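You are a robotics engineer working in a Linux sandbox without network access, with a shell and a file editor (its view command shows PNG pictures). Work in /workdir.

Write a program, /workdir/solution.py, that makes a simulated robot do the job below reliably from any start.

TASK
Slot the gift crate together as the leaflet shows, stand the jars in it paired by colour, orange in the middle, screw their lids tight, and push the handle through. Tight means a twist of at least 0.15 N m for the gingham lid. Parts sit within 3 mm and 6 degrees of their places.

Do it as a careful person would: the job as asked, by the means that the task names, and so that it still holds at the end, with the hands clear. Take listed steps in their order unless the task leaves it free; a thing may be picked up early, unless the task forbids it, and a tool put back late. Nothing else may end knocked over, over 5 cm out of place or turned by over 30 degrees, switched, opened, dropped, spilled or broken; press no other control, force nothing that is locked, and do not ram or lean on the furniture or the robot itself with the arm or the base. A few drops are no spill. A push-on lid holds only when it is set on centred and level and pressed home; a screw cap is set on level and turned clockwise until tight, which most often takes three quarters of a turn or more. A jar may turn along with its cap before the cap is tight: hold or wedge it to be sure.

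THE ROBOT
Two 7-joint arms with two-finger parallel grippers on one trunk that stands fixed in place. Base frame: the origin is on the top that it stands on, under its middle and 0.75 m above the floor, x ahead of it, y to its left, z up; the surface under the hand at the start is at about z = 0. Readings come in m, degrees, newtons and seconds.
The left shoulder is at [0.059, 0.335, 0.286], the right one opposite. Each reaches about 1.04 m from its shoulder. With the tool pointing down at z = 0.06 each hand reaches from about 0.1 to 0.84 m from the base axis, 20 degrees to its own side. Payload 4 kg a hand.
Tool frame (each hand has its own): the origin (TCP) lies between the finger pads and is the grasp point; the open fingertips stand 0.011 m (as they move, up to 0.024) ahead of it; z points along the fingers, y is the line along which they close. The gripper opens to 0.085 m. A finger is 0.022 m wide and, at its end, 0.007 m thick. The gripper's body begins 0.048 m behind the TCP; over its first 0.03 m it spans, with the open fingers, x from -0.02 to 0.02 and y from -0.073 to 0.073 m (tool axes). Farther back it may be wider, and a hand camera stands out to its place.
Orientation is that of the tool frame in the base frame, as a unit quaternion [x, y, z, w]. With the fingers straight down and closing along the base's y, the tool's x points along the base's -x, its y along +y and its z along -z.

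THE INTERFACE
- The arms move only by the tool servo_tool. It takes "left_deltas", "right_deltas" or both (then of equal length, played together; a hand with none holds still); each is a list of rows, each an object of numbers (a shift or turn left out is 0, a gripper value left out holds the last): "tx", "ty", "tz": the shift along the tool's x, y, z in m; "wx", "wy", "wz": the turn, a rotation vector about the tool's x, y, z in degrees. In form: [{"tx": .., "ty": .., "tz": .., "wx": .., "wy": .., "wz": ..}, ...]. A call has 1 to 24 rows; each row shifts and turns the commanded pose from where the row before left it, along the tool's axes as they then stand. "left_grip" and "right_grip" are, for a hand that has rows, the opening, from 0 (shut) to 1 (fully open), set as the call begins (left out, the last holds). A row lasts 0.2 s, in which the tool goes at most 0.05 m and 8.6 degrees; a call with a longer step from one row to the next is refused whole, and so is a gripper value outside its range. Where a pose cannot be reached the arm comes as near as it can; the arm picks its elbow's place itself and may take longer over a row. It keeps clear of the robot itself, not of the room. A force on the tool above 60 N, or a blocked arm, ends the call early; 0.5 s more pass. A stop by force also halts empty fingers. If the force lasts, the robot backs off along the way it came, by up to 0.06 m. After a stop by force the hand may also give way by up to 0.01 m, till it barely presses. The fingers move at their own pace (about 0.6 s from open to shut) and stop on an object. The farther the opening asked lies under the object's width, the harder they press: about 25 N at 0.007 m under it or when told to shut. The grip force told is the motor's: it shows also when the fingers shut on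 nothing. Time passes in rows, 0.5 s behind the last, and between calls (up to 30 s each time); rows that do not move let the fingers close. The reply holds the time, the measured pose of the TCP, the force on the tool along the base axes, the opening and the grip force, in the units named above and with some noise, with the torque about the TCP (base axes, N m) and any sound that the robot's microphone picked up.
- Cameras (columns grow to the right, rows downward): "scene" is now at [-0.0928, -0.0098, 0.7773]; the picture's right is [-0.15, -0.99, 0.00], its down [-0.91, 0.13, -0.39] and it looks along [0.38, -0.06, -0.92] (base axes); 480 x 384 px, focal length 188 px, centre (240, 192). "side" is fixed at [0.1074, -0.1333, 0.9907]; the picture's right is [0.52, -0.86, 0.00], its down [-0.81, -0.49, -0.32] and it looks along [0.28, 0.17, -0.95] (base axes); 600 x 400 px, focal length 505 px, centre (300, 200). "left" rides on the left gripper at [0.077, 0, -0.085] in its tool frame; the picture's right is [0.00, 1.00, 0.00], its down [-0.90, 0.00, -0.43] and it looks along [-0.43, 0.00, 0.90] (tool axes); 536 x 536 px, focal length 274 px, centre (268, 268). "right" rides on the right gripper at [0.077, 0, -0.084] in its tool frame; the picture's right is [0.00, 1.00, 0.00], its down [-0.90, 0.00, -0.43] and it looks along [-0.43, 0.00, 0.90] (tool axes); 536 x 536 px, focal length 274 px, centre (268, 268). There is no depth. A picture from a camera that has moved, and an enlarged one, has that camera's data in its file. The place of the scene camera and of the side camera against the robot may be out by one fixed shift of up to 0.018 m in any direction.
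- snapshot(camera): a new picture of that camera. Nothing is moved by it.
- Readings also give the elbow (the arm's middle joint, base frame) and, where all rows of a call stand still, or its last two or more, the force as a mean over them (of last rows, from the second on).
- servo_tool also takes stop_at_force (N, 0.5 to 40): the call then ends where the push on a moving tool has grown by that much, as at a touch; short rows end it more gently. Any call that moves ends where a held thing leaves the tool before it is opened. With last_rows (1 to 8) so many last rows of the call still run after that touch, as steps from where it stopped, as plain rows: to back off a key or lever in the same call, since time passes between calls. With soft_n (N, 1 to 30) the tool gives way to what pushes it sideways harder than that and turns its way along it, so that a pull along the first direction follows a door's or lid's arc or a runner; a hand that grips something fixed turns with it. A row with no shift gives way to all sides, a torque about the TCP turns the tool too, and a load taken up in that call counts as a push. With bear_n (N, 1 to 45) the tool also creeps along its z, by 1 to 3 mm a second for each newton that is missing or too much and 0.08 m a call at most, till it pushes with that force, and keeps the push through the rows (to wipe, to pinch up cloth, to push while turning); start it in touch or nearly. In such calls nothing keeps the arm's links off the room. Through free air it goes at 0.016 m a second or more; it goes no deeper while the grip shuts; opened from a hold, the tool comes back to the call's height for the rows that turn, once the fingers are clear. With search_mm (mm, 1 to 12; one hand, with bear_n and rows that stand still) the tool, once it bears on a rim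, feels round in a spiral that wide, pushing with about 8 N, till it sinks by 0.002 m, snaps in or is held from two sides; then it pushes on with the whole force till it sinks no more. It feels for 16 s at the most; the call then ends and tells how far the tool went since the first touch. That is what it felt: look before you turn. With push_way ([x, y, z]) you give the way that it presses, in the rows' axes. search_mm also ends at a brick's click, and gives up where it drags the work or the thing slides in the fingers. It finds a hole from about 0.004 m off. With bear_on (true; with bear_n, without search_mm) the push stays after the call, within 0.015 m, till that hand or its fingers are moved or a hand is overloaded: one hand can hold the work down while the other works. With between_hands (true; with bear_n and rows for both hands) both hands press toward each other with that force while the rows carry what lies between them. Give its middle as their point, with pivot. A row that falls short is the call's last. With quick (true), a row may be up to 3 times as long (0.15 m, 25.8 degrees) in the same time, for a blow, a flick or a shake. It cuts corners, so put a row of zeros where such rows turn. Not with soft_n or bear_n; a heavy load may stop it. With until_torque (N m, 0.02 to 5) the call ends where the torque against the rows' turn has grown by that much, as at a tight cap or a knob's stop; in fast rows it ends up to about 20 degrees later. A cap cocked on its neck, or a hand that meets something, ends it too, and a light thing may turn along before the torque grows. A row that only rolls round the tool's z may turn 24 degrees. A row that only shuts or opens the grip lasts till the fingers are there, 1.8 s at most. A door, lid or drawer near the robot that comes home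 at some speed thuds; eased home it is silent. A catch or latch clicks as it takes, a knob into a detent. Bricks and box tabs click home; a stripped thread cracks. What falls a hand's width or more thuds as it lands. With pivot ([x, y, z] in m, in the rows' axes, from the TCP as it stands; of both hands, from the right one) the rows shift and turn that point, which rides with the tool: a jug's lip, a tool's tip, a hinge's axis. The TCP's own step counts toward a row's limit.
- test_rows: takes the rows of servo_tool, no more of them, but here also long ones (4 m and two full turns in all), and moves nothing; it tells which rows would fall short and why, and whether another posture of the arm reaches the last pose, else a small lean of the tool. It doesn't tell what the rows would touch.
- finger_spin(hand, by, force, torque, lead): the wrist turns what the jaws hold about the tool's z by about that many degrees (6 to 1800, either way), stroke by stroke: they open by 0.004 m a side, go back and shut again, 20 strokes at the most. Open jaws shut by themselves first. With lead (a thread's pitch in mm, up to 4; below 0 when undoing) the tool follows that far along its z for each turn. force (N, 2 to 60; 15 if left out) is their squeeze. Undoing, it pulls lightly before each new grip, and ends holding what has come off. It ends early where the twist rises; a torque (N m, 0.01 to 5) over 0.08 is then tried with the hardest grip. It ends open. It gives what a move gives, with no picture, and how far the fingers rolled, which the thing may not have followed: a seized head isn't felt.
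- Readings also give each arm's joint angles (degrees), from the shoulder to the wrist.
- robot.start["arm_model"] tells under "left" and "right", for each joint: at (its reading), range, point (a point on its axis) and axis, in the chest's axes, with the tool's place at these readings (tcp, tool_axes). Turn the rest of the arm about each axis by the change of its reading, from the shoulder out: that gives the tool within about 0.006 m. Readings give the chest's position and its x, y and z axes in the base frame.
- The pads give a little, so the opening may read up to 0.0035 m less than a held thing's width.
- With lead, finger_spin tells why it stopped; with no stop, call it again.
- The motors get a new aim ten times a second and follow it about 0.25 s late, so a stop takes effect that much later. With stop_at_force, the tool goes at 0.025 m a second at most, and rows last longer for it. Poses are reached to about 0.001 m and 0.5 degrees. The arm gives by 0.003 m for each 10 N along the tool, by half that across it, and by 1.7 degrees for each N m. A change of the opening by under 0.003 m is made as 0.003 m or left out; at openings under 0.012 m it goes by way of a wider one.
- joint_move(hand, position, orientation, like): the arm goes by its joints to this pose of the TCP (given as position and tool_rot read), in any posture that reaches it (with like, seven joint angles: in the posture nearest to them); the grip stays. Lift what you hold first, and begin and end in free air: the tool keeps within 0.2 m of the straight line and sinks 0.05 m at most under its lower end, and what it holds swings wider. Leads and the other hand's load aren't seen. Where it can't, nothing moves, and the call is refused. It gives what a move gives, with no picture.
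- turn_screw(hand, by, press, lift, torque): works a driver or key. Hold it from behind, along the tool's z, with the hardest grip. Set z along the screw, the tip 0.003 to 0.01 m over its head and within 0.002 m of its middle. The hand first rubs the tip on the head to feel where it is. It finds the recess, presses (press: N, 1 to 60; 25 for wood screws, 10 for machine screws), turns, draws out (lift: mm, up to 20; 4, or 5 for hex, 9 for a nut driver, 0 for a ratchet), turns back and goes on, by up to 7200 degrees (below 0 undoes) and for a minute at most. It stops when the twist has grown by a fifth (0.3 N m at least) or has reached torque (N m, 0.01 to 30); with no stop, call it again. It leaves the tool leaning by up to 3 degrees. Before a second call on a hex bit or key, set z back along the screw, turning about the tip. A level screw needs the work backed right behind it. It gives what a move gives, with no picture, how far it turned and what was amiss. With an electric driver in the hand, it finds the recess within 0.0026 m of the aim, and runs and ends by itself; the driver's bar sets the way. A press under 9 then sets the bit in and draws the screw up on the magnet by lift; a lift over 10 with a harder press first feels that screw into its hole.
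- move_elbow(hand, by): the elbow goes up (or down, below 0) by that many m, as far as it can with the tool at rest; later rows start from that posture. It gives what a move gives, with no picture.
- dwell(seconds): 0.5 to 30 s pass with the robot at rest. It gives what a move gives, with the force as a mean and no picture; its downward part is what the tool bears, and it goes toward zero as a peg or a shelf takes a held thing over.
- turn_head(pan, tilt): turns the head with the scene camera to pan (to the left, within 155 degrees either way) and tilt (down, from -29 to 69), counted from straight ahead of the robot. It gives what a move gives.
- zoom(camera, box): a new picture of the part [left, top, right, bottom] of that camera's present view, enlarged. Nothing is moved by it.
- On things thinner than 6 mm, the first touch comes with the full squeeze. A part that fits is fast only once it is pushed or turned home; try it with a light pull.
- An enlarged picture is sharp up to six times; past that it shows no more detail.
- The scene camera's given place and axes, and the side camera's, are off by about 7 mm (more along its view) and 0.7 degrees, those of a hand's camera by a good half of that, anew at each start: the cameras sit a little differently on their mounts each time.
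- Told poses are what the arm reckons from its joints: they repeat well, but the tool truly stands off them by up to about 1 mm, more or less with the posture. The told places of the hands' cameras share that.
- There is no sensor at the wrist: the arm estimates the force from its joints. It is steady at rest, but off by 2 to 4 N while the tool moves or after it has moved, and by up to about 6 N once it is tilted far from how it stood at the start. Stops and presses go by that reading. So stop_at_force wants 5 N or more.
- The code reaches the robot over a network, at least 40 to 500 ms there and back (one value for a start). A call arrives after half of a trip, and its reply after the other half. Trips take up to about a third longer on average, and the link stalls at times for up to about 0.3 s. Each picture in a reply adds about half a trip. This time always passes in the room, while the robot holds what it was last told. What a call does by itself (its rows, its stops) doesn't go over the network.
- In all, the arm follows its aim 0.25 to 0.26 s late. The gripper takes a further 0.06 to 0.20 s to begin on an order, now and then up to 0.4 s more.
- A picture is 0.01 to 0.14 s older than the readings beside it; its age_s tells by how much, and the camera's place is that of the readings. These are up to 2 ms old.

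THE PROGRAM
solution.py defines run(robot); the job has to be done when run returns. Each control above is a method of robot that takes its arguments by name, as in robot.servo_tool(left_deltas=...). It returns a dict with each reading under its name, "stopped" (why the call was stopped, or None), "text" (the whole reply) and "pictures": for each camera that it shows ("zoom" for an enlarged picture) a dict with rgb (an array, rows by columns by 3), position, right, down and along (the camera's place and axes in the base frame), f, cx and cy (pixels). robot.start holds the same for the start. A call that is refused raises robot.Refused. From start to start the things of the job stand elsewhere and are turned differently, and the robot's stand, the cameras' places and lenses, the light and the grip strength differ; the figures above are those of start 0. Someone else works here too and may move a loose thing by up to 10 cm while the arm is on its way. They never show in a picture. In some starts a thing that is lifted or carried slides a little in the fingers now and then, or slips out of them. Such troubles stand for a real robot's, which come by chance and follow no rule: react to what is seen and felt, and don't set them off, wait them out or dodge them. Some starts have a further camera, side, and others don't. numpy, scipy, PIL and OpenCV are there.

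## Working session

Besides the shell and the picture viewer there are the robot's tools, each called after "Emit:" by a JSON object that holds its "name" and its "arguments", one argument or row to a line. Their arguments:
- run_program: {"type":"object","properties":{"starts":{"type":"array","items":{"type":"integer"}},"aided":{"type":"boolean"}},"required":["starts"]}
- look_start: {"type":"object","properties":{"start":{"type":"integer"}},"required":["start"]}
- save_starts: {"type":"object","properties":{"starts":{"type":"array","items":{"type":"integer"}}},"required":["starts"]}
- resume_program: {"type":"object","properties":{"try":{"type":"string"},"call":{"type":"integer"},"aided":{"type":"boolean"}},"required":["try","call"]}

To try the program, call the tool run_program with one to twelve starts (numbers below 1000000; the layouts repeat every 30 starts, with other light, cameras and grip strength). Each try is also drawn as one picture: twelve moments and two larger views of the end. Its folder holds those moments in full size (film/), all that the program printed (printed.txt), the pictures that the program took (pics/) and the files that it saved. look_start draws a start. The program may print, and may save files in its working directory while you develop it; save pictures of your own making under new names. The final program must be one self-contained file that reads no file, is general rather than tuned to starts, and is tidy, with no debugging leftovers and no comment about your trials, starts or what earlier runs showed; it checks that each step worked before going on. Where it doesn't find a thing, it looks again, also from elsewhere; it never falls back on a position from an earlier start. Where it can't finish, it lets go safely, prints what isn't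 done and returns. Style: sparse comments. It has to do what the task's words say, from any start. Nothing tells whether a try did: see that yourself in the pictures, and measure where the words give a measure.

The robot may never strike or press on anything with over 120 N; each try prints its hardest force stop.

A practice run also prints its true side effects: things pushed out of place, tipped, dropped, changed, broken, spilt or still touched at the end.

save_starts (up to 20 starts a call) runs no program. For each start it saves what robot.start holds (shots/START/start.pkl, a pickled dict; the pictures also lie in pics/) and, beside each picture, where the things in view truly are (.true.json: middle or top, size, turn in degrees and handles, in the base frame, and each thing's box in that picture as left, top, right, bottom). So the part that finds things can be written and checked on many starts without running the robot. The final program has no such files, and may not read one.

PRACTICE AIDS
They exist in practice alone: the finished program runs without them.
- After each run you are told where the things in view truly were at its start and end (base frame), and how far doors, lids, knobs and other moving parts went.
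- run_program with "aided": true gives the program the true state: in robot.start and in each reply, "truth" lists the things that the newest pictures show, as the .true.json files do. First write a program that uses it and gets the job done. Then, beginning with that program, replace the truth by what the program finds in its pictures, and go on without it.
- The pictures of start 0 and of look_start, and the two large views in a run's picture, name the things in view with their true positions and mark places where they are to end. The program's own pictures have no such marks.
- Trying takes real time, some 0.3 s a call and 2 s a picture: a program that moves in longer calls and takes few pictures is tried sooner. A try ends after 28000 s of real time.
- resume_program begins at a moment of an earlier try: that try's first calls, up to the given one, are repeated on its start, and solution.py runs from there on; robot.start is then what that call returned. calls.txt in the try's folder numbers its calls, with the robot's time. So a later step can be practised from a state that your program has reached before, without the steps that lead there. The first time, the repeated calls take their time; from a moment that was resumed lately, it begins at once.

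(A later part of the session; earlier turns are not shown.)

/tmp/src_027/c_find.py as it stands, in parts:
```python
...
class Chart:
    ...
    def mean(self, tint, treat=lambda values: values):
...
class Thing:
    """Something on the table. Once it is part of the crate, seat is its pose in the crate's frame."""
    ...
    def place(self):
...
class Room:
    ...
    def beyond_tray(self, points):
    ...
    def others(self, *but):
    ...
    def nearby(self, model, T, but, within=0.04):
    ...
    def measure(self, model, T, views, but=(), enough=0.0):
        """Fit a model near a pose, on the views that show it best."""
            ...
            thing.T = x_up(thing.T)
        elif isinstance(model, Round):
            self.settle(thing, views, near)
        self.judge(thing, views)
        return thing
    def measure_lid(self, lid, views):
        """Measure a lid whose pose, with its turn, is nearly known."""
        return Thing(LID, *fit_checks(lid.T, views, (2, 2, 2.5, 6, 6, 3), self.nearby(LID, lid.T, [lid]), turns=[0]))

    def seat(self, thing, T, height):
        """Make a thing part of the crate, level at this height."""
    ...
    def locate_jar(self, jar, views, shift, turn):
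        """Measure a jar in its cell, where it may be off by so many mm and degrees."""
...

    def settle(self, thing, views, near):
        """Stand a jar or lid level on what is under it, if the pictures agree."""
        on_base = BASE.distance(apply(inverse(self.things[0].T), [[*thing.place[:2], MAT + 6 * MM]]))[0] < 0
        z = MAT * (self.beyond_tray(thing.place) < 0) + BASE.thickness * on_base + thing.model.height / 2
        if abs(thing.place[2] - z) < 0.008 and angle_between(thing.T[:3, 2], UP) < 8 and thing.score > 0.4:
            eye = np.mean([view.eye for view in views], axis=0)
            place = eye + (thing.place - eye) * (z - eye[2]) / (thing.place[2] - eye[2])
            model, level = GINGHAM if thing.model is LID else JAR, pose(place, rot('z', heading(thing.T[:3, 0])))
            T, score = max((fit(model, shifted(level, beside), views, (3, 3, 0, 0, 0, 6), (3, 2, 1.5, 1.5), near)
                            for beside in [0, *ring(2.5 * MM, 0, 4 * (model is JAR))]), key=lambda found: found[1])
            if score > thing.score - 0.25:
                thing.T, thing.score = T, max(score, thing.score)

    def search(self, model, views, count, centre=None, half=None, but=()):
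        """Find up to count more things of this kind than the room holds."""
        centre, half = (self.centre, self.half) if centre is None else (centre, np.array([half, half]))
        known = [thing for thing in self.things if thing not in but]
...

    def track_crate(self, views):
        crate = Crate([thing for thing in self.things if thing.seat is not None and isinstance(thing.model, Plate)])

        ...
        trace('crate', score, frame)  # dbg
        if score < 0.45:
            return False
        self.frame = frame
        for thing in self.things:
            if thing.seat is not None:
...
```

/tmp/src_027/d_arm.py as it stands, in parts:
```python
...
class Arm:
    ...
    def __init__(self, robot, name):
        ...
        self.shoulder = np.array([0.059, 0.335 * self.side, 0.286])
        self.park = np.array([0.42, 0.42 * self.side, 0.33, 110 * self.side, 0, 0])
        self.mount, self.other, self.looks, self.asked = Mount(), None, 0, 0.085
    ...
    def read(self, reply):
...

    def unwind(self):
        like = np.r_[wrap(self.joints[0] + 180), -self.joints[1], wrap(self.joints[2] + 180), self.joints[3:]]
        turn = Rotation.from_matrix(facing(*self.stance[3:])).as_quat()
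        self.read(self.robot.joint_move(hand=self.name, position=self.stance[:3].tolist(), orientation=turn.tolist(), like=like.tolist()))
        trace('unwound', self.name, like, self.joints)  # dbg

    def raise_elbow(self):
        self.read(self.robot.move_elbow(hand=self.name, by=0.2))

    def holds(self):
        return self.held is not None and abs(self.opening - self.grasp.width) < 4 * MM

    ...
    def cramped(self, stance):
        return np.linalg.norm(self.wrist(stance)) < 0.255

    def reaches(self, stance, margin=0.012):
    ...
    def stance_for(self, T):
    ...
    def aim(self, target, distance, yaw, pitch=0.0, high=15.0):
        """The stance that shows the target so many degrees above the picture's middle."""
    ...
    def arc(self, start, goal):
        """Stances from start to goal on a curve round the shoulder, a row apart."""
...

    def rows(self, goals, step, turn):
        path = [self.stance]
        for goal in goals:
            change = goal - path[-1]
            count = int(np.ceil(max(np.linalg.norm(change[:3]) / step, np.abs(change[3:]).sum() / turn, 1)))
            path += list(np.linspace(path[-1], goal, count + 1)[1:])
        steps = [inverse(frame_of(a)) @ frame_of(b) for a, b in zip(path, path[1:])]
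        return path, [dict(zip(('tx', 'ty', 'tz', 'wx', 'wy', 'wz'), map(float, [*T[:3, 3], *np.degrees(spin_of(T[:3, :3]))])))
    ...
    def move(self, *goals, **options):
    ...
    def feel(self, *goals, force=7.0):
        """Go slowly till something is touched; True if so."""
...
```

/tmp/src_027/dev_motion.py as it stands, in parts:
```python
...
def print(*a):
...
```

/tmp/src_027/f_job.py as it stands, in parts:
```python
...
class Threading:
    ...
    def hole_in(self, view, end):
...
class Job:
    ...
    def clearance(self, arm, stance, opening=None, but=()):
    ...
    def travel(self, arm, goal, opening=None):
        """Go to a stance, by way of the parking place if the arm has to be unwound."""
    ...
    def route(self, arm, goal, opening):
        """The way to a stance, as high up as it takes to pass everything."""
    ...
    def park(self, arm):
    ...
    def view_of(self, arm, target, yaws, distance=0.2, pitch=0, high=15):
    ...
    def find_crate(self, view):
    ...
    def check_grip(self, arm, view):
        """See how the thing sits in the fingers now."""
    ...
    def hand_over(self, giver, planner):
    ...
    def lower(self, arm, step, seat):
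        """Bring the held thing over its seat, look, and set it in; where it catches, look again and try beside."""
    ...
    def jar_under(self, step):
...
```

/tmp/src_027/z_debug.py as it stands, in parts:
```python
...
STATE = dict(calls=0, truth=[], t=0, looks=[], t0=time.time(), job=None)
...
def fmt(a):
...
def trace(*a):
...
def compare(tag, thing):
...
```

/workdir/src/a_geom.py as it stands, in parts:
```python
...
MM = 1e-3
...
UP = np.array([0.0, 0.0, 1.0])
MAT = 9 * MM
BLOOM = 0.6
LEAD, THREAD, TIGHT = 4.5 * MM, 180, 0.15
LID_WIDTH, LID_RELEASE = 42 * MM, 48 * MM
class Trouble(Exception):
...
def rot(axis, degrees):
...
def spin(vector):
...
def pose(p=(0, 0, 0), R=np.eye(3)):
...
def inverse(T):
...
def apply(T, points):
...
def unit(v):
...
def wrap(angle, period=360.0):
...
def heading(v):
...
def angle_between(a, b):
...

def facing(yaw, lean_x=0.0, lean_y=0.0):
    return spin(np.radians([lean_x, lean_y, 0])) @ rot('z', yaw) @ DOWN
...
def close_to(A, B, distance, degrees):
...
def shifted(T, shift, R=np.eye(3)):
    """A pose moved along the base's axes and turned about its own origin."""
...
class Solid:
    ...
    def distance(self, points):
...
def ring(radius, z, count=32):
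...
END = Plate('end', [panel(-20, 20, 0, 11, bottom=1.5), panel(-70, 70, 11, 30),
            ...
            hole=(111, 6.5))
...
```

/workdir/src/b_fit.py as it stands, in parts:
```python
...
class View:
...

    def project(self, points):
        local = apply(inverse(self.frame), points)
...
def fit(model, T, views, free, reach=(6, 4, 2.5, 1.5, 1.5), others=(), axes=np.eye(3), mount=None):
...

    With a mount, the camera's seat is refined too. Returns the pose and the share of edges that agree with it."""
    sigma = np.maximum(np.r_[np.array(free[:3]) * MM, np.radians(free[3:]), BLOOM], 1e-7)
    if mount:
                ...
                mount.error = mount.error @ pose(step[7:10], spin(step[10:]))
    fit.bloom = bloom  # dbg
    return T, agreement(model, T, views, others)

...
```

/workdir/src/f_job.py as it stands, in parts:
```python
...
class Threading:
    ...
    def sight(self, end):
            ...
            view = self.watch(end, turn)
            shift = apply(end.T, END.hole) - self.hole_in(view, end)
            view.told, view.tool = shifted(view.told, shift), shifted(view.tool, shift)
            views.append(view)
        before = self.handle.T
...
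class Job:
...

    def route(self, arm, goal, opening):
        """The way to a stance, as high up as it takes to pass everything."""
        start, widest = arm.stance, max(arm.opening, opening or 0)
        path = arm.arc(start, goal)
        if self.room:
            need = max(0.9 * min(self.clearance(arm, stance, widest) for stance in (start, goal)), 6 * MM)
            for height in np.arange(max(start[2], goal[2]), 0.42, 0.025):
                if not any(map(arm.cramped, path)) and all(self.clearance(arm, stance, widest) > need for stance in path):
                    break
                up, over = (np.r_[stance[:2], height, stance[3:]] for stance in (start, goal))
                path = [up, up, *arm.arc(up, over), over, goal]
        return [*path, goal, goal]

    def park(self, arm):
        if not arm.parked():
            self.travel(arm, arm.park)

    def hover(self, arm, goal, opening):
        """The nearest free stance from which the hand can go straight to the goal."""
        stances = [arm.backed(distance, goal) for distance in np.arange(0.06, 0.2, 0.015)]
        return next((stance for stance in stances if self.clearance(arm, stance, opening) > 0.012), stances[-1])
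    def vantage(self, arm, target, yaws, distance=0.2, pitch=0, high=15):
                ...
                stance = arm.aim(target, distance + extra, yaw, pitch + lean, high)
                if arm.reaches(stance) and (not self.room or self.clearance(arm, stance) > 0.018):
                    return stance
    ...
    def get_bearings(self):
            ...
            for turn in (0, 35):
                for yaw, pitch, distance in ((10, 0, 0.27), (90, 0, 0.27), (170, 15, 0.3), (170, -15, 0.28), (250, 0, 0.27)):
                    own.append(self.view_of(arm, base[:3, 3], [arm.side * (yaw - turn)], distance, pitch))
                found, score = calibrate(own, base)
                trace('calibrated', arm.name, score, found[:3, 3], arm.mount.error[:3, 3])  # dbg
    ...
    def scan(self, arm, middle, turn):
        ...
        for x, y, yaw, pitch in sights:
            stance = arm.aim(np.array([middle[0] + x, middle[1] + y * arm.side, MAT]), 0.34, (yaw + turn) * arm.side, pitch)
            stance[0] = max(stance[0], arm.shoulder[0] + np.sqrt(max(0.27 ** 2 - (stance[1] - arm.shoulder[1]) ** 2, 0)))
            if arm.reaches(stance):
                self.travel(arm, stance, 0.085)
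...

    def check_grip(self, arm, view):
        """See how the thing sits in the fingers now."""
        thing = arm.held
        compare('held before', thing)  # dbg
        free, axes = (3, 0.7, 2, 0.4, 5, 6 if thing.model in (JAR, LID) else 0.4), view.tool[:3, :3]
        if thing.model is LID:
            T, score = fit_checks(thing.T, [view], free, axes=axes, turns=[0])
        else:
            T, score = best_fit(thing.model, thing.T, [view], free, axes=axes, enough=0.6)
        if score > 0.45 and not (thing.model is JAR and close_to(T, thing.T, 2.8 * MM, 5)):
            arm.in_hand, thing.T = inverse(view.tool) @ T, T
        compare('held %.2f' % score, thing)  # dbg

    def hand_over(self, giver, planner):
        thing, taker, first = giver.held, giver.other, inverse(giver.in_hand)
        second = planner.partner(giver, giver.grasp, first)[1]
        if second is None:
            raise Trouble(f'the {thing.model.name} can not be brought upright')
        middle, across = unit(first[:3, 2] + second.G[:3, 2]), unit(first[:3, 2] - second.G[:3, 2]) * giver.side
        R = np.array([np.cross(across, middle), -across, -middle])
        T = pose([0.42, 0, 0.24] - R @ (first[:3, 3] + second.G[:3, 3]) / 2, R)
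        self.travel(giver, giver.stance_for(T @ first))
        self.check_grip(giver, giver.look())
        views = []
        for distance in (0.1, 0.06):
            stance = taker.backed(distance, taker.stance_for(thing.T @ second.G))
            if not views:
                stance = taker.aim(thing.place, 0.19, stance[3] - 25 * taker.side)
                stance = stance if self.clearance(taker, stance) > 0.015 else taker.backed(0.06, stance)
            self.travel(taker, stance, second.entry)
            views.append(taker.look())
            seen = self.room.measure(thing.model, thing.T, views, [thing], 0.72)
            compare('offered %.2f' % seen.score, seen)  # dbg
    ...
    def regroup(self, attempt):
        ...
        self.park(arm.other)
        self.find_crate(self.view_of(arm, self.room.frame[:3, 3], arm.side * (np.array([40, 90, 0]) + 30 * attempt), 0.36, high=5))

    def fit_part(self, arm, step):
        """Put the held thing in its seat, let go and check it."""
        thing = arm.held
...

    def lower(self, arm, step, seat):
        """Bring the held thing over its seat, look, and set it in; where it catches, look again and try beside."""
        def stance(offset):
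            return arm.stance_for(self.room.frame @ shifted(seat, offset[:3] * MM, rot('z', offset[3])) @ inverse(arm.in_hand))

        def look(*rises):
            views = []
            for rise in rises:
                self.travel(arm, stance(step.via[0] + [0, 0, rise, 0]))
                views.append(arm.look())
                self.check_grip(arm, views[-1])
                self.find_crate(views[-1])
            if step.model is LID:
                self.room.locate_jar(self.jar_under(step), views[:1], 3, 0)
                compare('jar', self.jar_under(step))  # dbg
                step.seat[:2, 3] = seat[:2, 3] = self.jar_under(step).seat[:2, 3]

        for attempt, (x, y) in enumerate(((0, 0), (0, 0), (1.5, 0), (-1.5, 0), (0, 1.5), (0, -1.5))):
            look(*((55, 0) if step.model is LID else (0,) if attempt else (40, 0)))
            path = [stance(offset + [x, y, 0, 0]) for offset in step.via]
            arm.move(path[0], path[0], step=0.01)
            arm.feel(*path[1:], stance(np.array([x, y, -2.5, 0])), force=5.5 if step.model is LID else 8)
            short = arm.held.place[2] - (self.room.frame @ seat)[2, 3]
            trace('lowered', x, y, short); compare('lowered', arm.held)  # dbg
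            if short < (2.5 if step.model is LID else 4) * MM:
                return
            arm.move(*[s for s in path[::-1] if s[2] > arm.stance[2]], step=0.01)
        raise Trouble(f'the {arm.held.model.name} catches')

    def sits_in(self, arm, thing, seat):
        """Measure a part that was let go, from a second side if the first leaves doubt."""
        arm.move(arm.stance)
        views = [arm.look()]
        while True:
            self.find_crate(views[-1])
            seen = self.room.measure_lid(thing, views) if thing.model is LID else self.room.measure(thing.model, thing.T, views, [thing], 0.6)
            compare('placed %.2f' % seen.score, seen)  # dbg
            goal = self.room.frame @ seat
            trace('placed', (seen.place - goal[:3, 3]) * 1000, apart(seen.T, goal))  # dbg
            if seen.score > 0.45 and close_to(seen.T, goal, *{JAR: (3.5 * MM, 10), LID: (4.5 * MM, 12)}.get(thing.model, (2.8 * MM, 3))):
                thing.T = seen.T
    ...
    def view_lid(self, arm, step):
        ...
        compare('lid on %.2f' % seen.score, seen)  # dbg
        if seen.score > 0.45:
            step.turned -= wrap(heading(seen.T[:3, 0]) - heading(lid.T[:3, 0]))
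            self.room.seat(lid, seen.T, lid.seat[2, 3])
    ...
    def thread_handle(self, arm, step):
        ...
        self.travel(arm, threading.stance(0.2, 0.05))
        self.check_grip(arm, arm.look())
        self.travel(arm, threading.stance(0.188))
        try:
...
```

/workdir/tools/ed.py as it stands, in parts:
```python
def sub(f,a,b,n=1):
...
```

View /workdir/v/m.png

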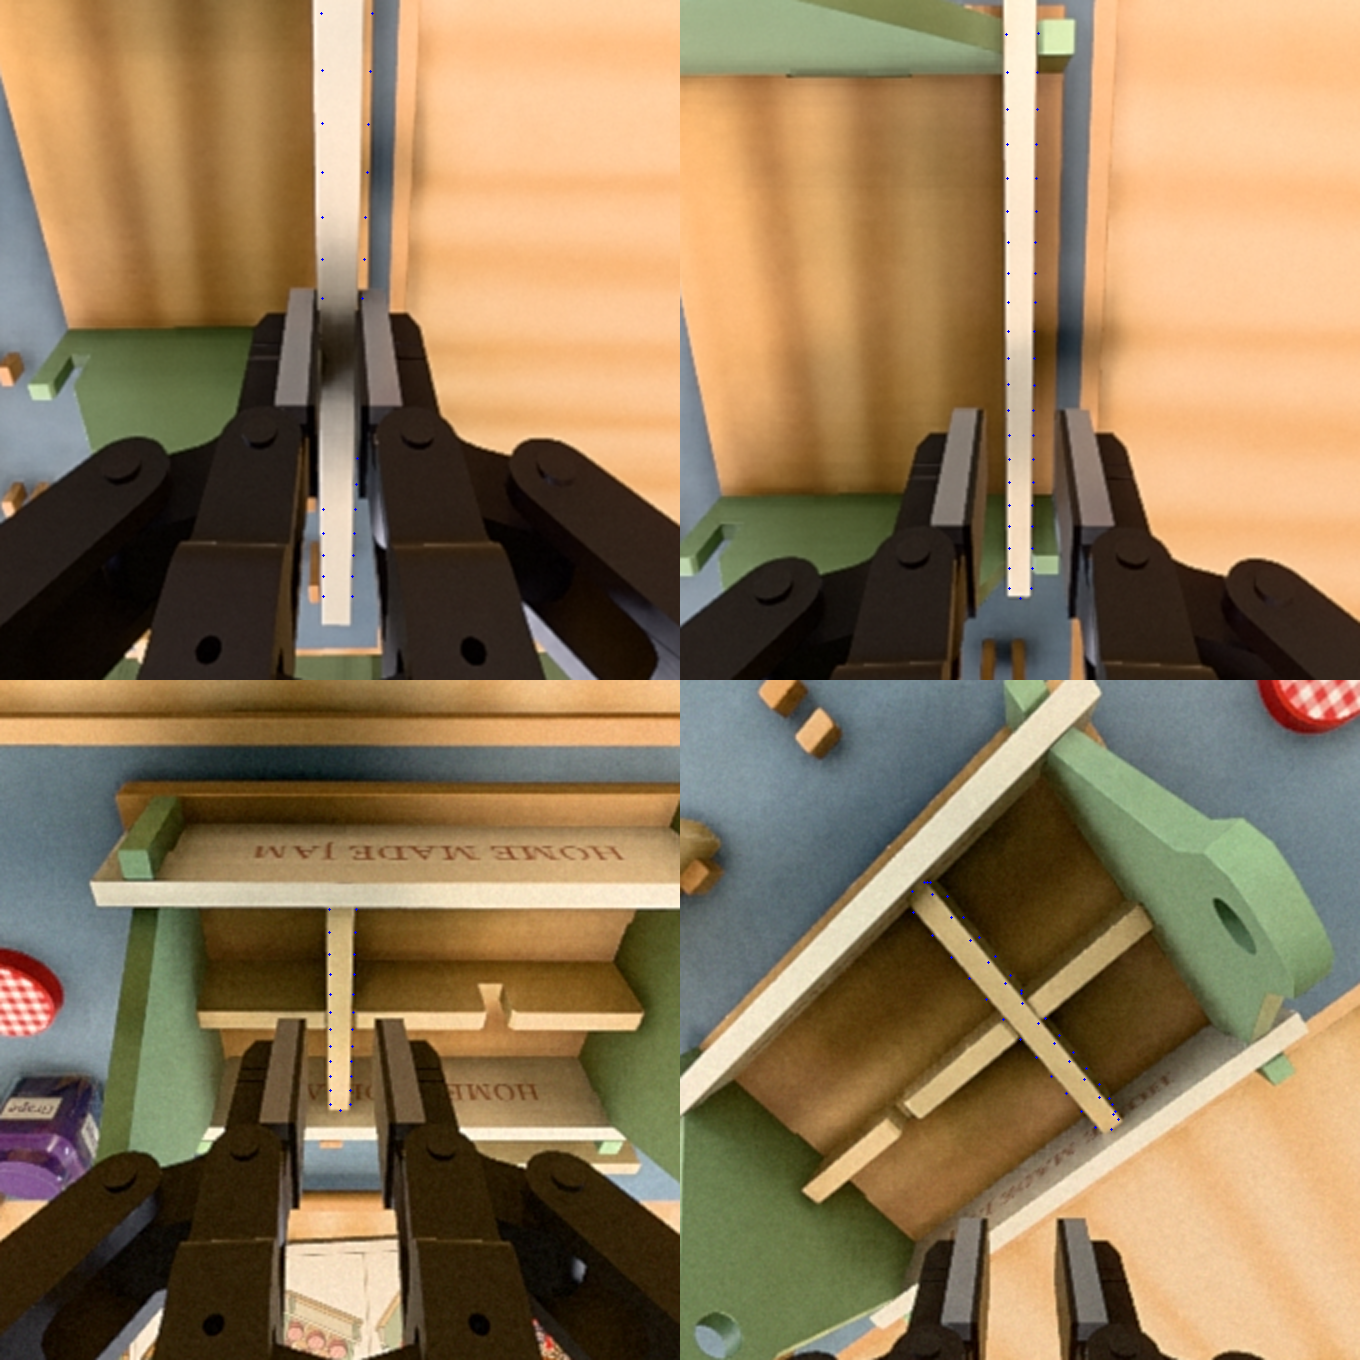

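```bash
cd /workdir; python3 - <<'E'
import sys; sys.path.insert(0,'tools')
from ed import sub
sub('a_geom.py','BLOOM = 0.6\n','')
sub('b_fit.py','np.radians(free[3:]), BLOOM]','np.radians(free[3:]), 0.6]')
sub('b_fit.py','''    With a mount, the camera's seat is refined too. Returns''','''    Bright faces bloom into dark ones by some part of a pixel, which is fitted along, as is the seat of a given mount.
    Returns''')
sub('b_fit.py','''    fit.bloom = bloom  # dbg
''','')
# settle, lids, crate
s=open('src/c_find.py').read()
a=s.index('    def settle('); b=s.index('    def search(')
s=s[:a]+'''    def settle(self, thing, views, near):
        """Rest a thing level on what is under it, if the pictures agree."""
        k = np.argmax(np.abs(thing.T[2, :3]))
        axis = thing.T[:3, k] * np.sign(thing.T[2, k])
        on_base = BASE.distance(apply(inverse(self.things[0].T), [[*thing.place[:2], MAT + 6 * MM]]))[0] < 0
        z = MAT * (self.beyond_tray(thing.place) < 0) + BASE.thickness * on_base + np.ptp(thing.model.corners[:, k]) / 2
        if abs(thing.place[2] - z) < 0.008 and angle_between(axis, UP) < 10 and thing.score > 0.4:
            eye = np.mean([view.eye for view in views], axis=0)
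            level = shifted(thing.T, (thing.place - eye) * (z - thing.place[2]) / (thing.place[2] - eye[2]), swing(axis, UP))
            model = GINGHAM if thing.model is LID else thing.model
            T, score = max((fit(model, shifted(level, beside), views, (3, 3, 0, 0, 0, 6), (3, 2, 1.5, 1.5), near)
                            for beside in [0, *ring(2.5 * MM, 0, 4 * (model is JAR))]), key=lambda found: found[1])
            if score > thing.score - (0.1 if isinstance(model, Plate) else 0.25):
                thing.T, thing.score = T, max(score, thing.score)

'''+s[b:]
open('src/c_find.py','w').write(s)
sub('a_geom.py','''def facing(''','''def swing(a, b):
    """The shortest turn from one direction to another."""
    return spin(unit(np.cross(a, b)) * np.radians(angle_between(a, b)))


def facing(''')
sub('c_find.py','''        elif isinstance(model, Round):
            self.settle''','''        else:
            self.settle''')
sub('c_find.py','''        return Thing(LID, *fit_checks(lid.T, views, (2, 2, 2.5, 6, 6, 3), self.nearby(LID, lid.T, [lid]), turns=[0]))
''','''        near = self.nearby(LID, lid.T, [lid])
        return Thing(LID, *max((fit_checks(shifted(lid.T, beside), views, (2, 2, 2.5, 6, 6, 3), near, turns=[0])
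                                for beside in [0, *ring(4.5 * MM, 0, 6)]), key=lambda found: found[1]))

    def measure_seated(self, thing, views):
        """Measure a part that is thought to stand level in the crate."""
        if thing.model is LID:
            return self.measure_lid(thing, views)
        level = shifted(thing.T, 0, swing(thing.T[:3, 2], UP))
        level[2, 3] = self.frame[2, 3] + {END: 73, SIDE: 40, JAR: 47}.get(thing.model, 36) * MM
        return Thing(thing.model, *best_fit(thing.model, level, views, (2, 2, 0, 0, 0, 4), self.nearby(thing.model, level, [thing]), enough=0.7))
''')
sub('c_find.py','''    def track_crate(self, views):
        crate =''','''    def fit_crate(self, views):
        """The crate's frame as these views show it, or None."""
        crate =''')
sub('c_find.py','''        if score < 0.45:
            return False
        self.frame = frame
''','''        return frame if score > 0.45 else None

    def track_crate(self, views):
        frame = self.fit_crate(views)
        if frame is None:
            return False
        self.frame = frame
''')
# arm
sub('d_arm.py','np.array([0.42, 0.42 * self.side, 0.33','np.array([0.47, 0.43 * self.side, 0.33')
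s=open('src/d_arm.py').read()
a=s.index('    def unwind('); b=s.index('    def raise_elbow(')
s=s[:a]+'''    def unwind(self):
        """From the parking place, stand the upper arm upright and turn the shoulder's joints back."""
        self.attempt(np.r_[self.shoulder[:2] + [0.32, 0], 0.3, self.park[3:]])
        self.raise_elbow()
        turn, like = Rotation.from_matrix(facing(*self.stance[3:])).as_quat(), self.joints * [0, 0, 0, 1, 0, 1, 1]
        trace('unwind', self.name, self.joints)  # dbg
        with suppress(self.robot.Refused):
            self.read(self.robot.joint_move(hand=self.name, position=self.stance[:3].tolist(), orientation=turn.tolist(), like=like.tolist()))
        trace('unwound', self.name, self.joints)  # dbg

'''+s[b:]
open('src/d_arm.py','w').write(s)
sub('d_arm.py','''        return np.linalg.norm(self.wrist(stance)) < 0.255
''','''        """True where the elbow is at its limit, or so nearly over the shoulder that the joints there may swing round."""
        wrist = self.wrist(stance)
        span = np.linalg.norm(wrist)
        return span < 0.255 or angle_between(wrist, UP) - np.degrees(np.arccos(min((span ** 2 + 0.0786) / (0.842 * span), 1))) < 7

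    def eased(self, stance):
        """A stance moved out from the shoulder till the arm has room."""
        while self.cramped(stance):
            stance = stance + np.r_[unit(self.wrist(stance)[:2]) * 0.005, 0, 0, 0, 0]
        return stance
''')
sub('d_arm.py','''    def rows(self, goals, step, turn):
        path = [self.stance]
        for goal in goals:
            change = goal - path[-1]
            count = int(np.ceil(max(np.linalg.norm(change[:3]) / step, np.abs(change[3:]).sum() / turn, 1)))
            path += list(np.linspace(path[-1], goal, count + 1)[1:])
''','''    def line(self, goals, step, turn):
        """Stances from the present one through the goals, no farther apart than a step and a turn."""
        path = [self.stance]
        for goal in goals:
            change = goal - path[-1]
            count = int(np.ceil(max(np.linalg.norm(change[:3]) / step, np.abs(change[3:]).sum() / turn, 1)))
            path += list(np.linspace(path[-1], goal, count + 1)[1:])
        return path

    def rows(self, goals, step, turn):
        path = self.line(goals, step, turn)
''')
s=open('src/f_job.py').read()
a=s.index('    def route('); b=s.index('    def park(')
s=s[:a]+'''    def route(self, arm, goal, opening):
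        """The way to a stance, as high up as it takes to pass everything."""
        start, widest = arm.stance, max(arm.opening, opening or 0)

        def through(stances):
            stances = arm.line(stances, 0.04, 8.4)[1:-1]
            return arm.line([*(arm.eased(stance) if min(np.abs(stance - end)[:3].max() for end in (start, goal)) > 0.02 else stance
                               for stance in stances), goal], 0.04, 8.4)[1:]

        path = through(arm.arc(start, goal))
        if self.room:
            need = max(0.9 * min(self.clearance(arm, stance, widest) for stance in (start, goal)), 6 * MM)
            for height in np.arange(max(start[2], goal[2]), 0.42, 0.025):
                if all(self.clearance(arm, stance, widest) > need for stance in path):
                    break
                up, over = (np.r_[stance[:2], height, stance[3:]] for stance in (start, goal))
                path = through([up, up, *arm.arc(up, over), over, goal])
        return [*path, goal]

'''+s[b:]
open('src/f_job.py','w').write(s)
sub('f_job.py','if arm.reaches(stance) and (not self.room','if arm.reaches(stance) and not arm.cramped(stance) and (not self.room')
sub('f_job.py','''            stance = arm.aim(np.array([middle[0] + x, middle[1] + y * arm.side, MAT]), 0.34, (yaw + turn) * arm.side, pitch)
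            stance[0] = max(stance[0], arm.shoulder[0] + np.sqrt(max(0.27 ** 2 - (stance[1] - arm.shoulder[1]) ** 2, 0)))
''','''            stance = arm.eased(arm.aim(np.array([middle[0] + x, middle[1] + y * arm.side, MAT]), 0.34, (yaw + turn) * arm.side, pitch))
''')
sub('f_job.py','''                for yaw, pitch, distance in ((10, 0, 0.27), (90, 0, 0.27), (170, 15, 0.3), (170, -15, 0.28), (250, 0, 0.27)):
                    own.append(self.view_of(arm, base[:3, 3], [arm.side * (yaw - turn)], distance, pitch))
''','''                for yaw, pitch, beside in ((10, 0, -0.09), (10, 0, 0.09), (90, 0, 0), (170, 15, 0.09), (170, -15, -0.09), (250, 0, 0)):
                    yaw = arm.side * (yaw - turn)
                    own.append(self.view_of(arm, base[:3, 3] + rot('z', yaw)[:, 1] * beside * arm.side, [yaw], 0.28, pitch))
''')
s=open('src/f_job.py').read()
a=s.index('    def check_grip('); b=s.index('    def hand_over(')
s=s[:a]+'''    def check_grip(self, arm, view):
        """See how the thing sits in the fingers. Returns False if it may have slid and this camera can't tell how."""
        thing = arm.held
        compare('held before', thing)  # dbg
        free, axes = (3, 0.7, 2, 0.4, 5, 6 if thing.model in (JAR, LID) else 0.4), view.tool[:3, :3]
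        if thing.model is LID:
            T, score = fit_checks(thing.T, [view], free, axes=axes, turns=[0])
        else:
            T, score = best_fit(thing.model, thing.T, [view], free, axes=axes, enough=0.6)
        compare('held %.2f' % score, Thing(thing.model, T))  # dbg
        kept = close_to(T, thing.T, 3 * MM, 5 if thing.model is JAR else 3)
        if score > 0.45 and (thing.model is LID or not kept):
            arm.in_hand, thing.T = inverse(view.tool) @ T, T
        return thing.model is LID or kept and score > 0.3

    def sight(self, arm):
        """Have the free hand look at the held thing from the side, and note how it stands to the crate."""
        thing, free, axes = arm.held, arm.other, arm.tool[:3, :3]
        yaws = [yaw for yaw in free.side * np.array([250, 225, 200, 180, 20, 0, 150]) if abs(wrap(yaw - heading(axes[:, 1]), 180)) < 50]
        with suppress(Trouble):
            view = self.view_of(free, thing.place - UP * 0.02, yaws, 0.27, 20, 10)
            frame = self.room.fit_crate([view])
            if frame is not None:
                view.move(self.room.frame @ inverse(frame))
                T, score = best_fit(thing.model, thing.T, [view], (4, 0.3, 4, 0.2, 6, 6 if thing.model is JAR else 0.3),
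                                    self.room.others(thing), axes, 0.7)
                compare('sighted %.2f' % score, Thing(thing.model, T))  # dbg
                if score > 0.5:
                    arm.in_hand, thing.T = inverse(arm.tool) @ T, T
        self.park(free)

'''+s[b:]
a=s.index('    def lower('); b=s.index('    # Lids')
s=s[:a]+'''    def lower(self, arm, step, seat):
        """Bring the held thing over its seat, look, and set it in; where it catches, look again and try beside."""
        def stance(offset):
            return arm.stance_for(self.room.frame @ shifted(seat, offset[:3] * MM, rot('z', offset[3])) @ inverse(arm.in_hand))

        def look(rise, doubt=False):
            self.travel(arm, stance(step.via[0] + [0, 0, rise, 0]))
            view = arm.look()
            doubt |= not self.check_grip(arm, view)
            self.find_crate(view)
            if doubt:
                self.sight(arm)
            return view

        for attempt, (x, y) in enumerate(((0, 0), (0, 0), (1.5, 0), (-1.5, 0), (0, 1.5), (0, -1.5))):
            if step.model is LID:
                view = look(55)
                look(0)
                self.room.locate_jar(self.jar_under(step), [view], 3, 0)
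                compare('jar', self.jar_under(step))  # dbg
                step.seat[:2, 3] = seat[:2, 3] = self.jar_under(step).seat[:2, 3]
            else:
                look(30, attempt > 0)
                look(0)
            path = [stance(offset + [x, y, 0, 0]) for offset in step.via]
            arm.move(path[0], path[0], step=0.01)
            arm.feel(*path[1:], stance(np.array([x, y, -2.5, 0])), force=5.5 if step.model is LID else 8)
            short = arm.held.place[2] - (self.room.frame @ seat)[2, 3]
            trace('lowered', x, y, short); compare('lowered', arm.held)  # dbg
            if short < (2.5 if step.model is LID else 4) * MM:
                return
            arm.move(*[s for s in path[::-1] if s[2] > arm.stance[2]] or [path[0]], step=0.01)
        raise Trouble(f'the {arm.held.model.name} catches')

    def sits_in(self, arm, thing, seat):
        """Measure a part that was let go: a plate from two sides, and any part from more if that leaves doubt."""
        arm.move(arm.stance)
        views = [arm.look()]
        for turn in (70, 110, None):
            self.find_crate(views[-1])
            if len(views) > 1 or not isinstance(thing.model, Plate):
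                seen = self.room.measure_seated(thing, views)
                compare('placed %.2f' % seen.score, seen)  # dbg
                if seen.score > 0.5 and close_to(seen.T, self.room.frame @ seat, *{JAR: (4 * MM, 12), LID: (5 * MM, 12)}.get(thing.model, (3 * MM, 6))):
                    thing.T = seen.T
                    return True
            if turn:
                views.append(self.view_of(arm, thing.place, arm.stance[3] + np.array([turn, -turn, 180 - turn, turn - 180]), pitch=8))
        thing.T = self.room.measure(thing.model, thing.T, views, [thing], 0.72).T
        return False

'''+s[b:]
open('src/f_job.py','w').write(s)
sub('b_fit.py','''    def project(self, points):''','''    def move(self, T):
        """Correct the place that the picture was taken from."""
        self.told, self.tool = T @ self.told, T @ self.tool

    def project(self, points):''')
sub('f_job.py','''            shift = apply(end.T, END.hole) - self.hole_in(view, end)
            view.told, view.tool = shifted(view.told, shift), shifted(view.tool, shift)
''','''            view.move(pose(apply(end.T, END.hole) - self.hole_in(view, end)))
''')
sub('f_job.py','''0.36, high=5))
''','''0.36, high=5))
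        if arm.other.held:
            self.park(arm)
''')
sub('f_job.py','''        if seen.score > 0.45:
            step.turned -=''','''        if seen.score > 0.6:
            step.turned -=''')
sub('f_job.py','''        self.check_grip(giver, giver.look())
''','')
sub('f_job.py','''        self.check_grip(arm, arm.look())
        self.travel(arm, threading''','''        self.check_grip(arm, arm.look())
        self.travel(arm, threading''')
E
python3 tools/build.py dev; cat > tools/t2.py <<'E'
from off import *
views=replay('runs/027_start13')
for v in views:
    if v.call in (490,544,568,583):
        room=R(v.info['things']); room.track_crate([v])
        lid=[t for t in room.things if t.model is LID and t.seat is not None][0]
        t0=time.time(); m=room.measure_lid(lid,[v]); print(v.call,lid.place,'%.2f'%m.score,S.fmt(m.T),time.time()-t0)
        jar=min((t for t in room.things if t.model is JAR),key=lambda t:np.linalg.norm(t.place-lid.place))
        room.seat(lid,m.T,lid.seat[2,3]); room.seat(jar,pose(lid.place,room.frame[:3,:3]),0.047); room.locate_jar(jar,[v],1,24); S.STATE['truth']=v.info['truth']; print(S.fmt(jar.T),[(x['centre'],x['yaw']) for x in v.info['truth'] if np.linalg.norm(x['centre']-jar.place)<0.02])
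E
python3 tools/t2.py
```

```text
2166 lines
crate 0.7741 [342.5   0.5   0.3] y-1.59
490 [0.372  0.0576 0.0738] 0.71 [371.4  58.6  72.1] y-91.59 0.587540864944458
locate jar 0.8017
[371.6  58.2  47.3] y-1.27 [([0.371, 0.058, 0.047], -91.0)]
crate 0.6757 [342.5   1.    0.3] y-2.88
544 [0.373  0.0584 0.0714] 0.70 [371.   55.1  69.7] y85.75 0.5602915287017822
locate jar 0.7486
[371.2  54.8  47.2] y-4.62 [([0.37, 0.055, 0.047], -94.0)]
crate 0.6233 [343.1   1.2   0.5] y-2.78
568 [0.3723 0.0606 0.0716] 0.73 [372.7  56.4  69.7] y84.30 0.5396690368652344
locate jar 0.7536
[372.8  56.1  47.4] y-5.23 [([0.372, 0.056, 0.047], -95.0)]
crate 0.5059 [343.1   2.7   0.7] y-2.91
583 [0.3738 0.0633 0.0717] 0.55 [368.7  60.6  70.3] y123.69 0.5248029232025146
locate jar 0.7443
[367.9  61.1  47.6] y21.73 [([0.371, 0.055, 0.047], -64.0)]
```

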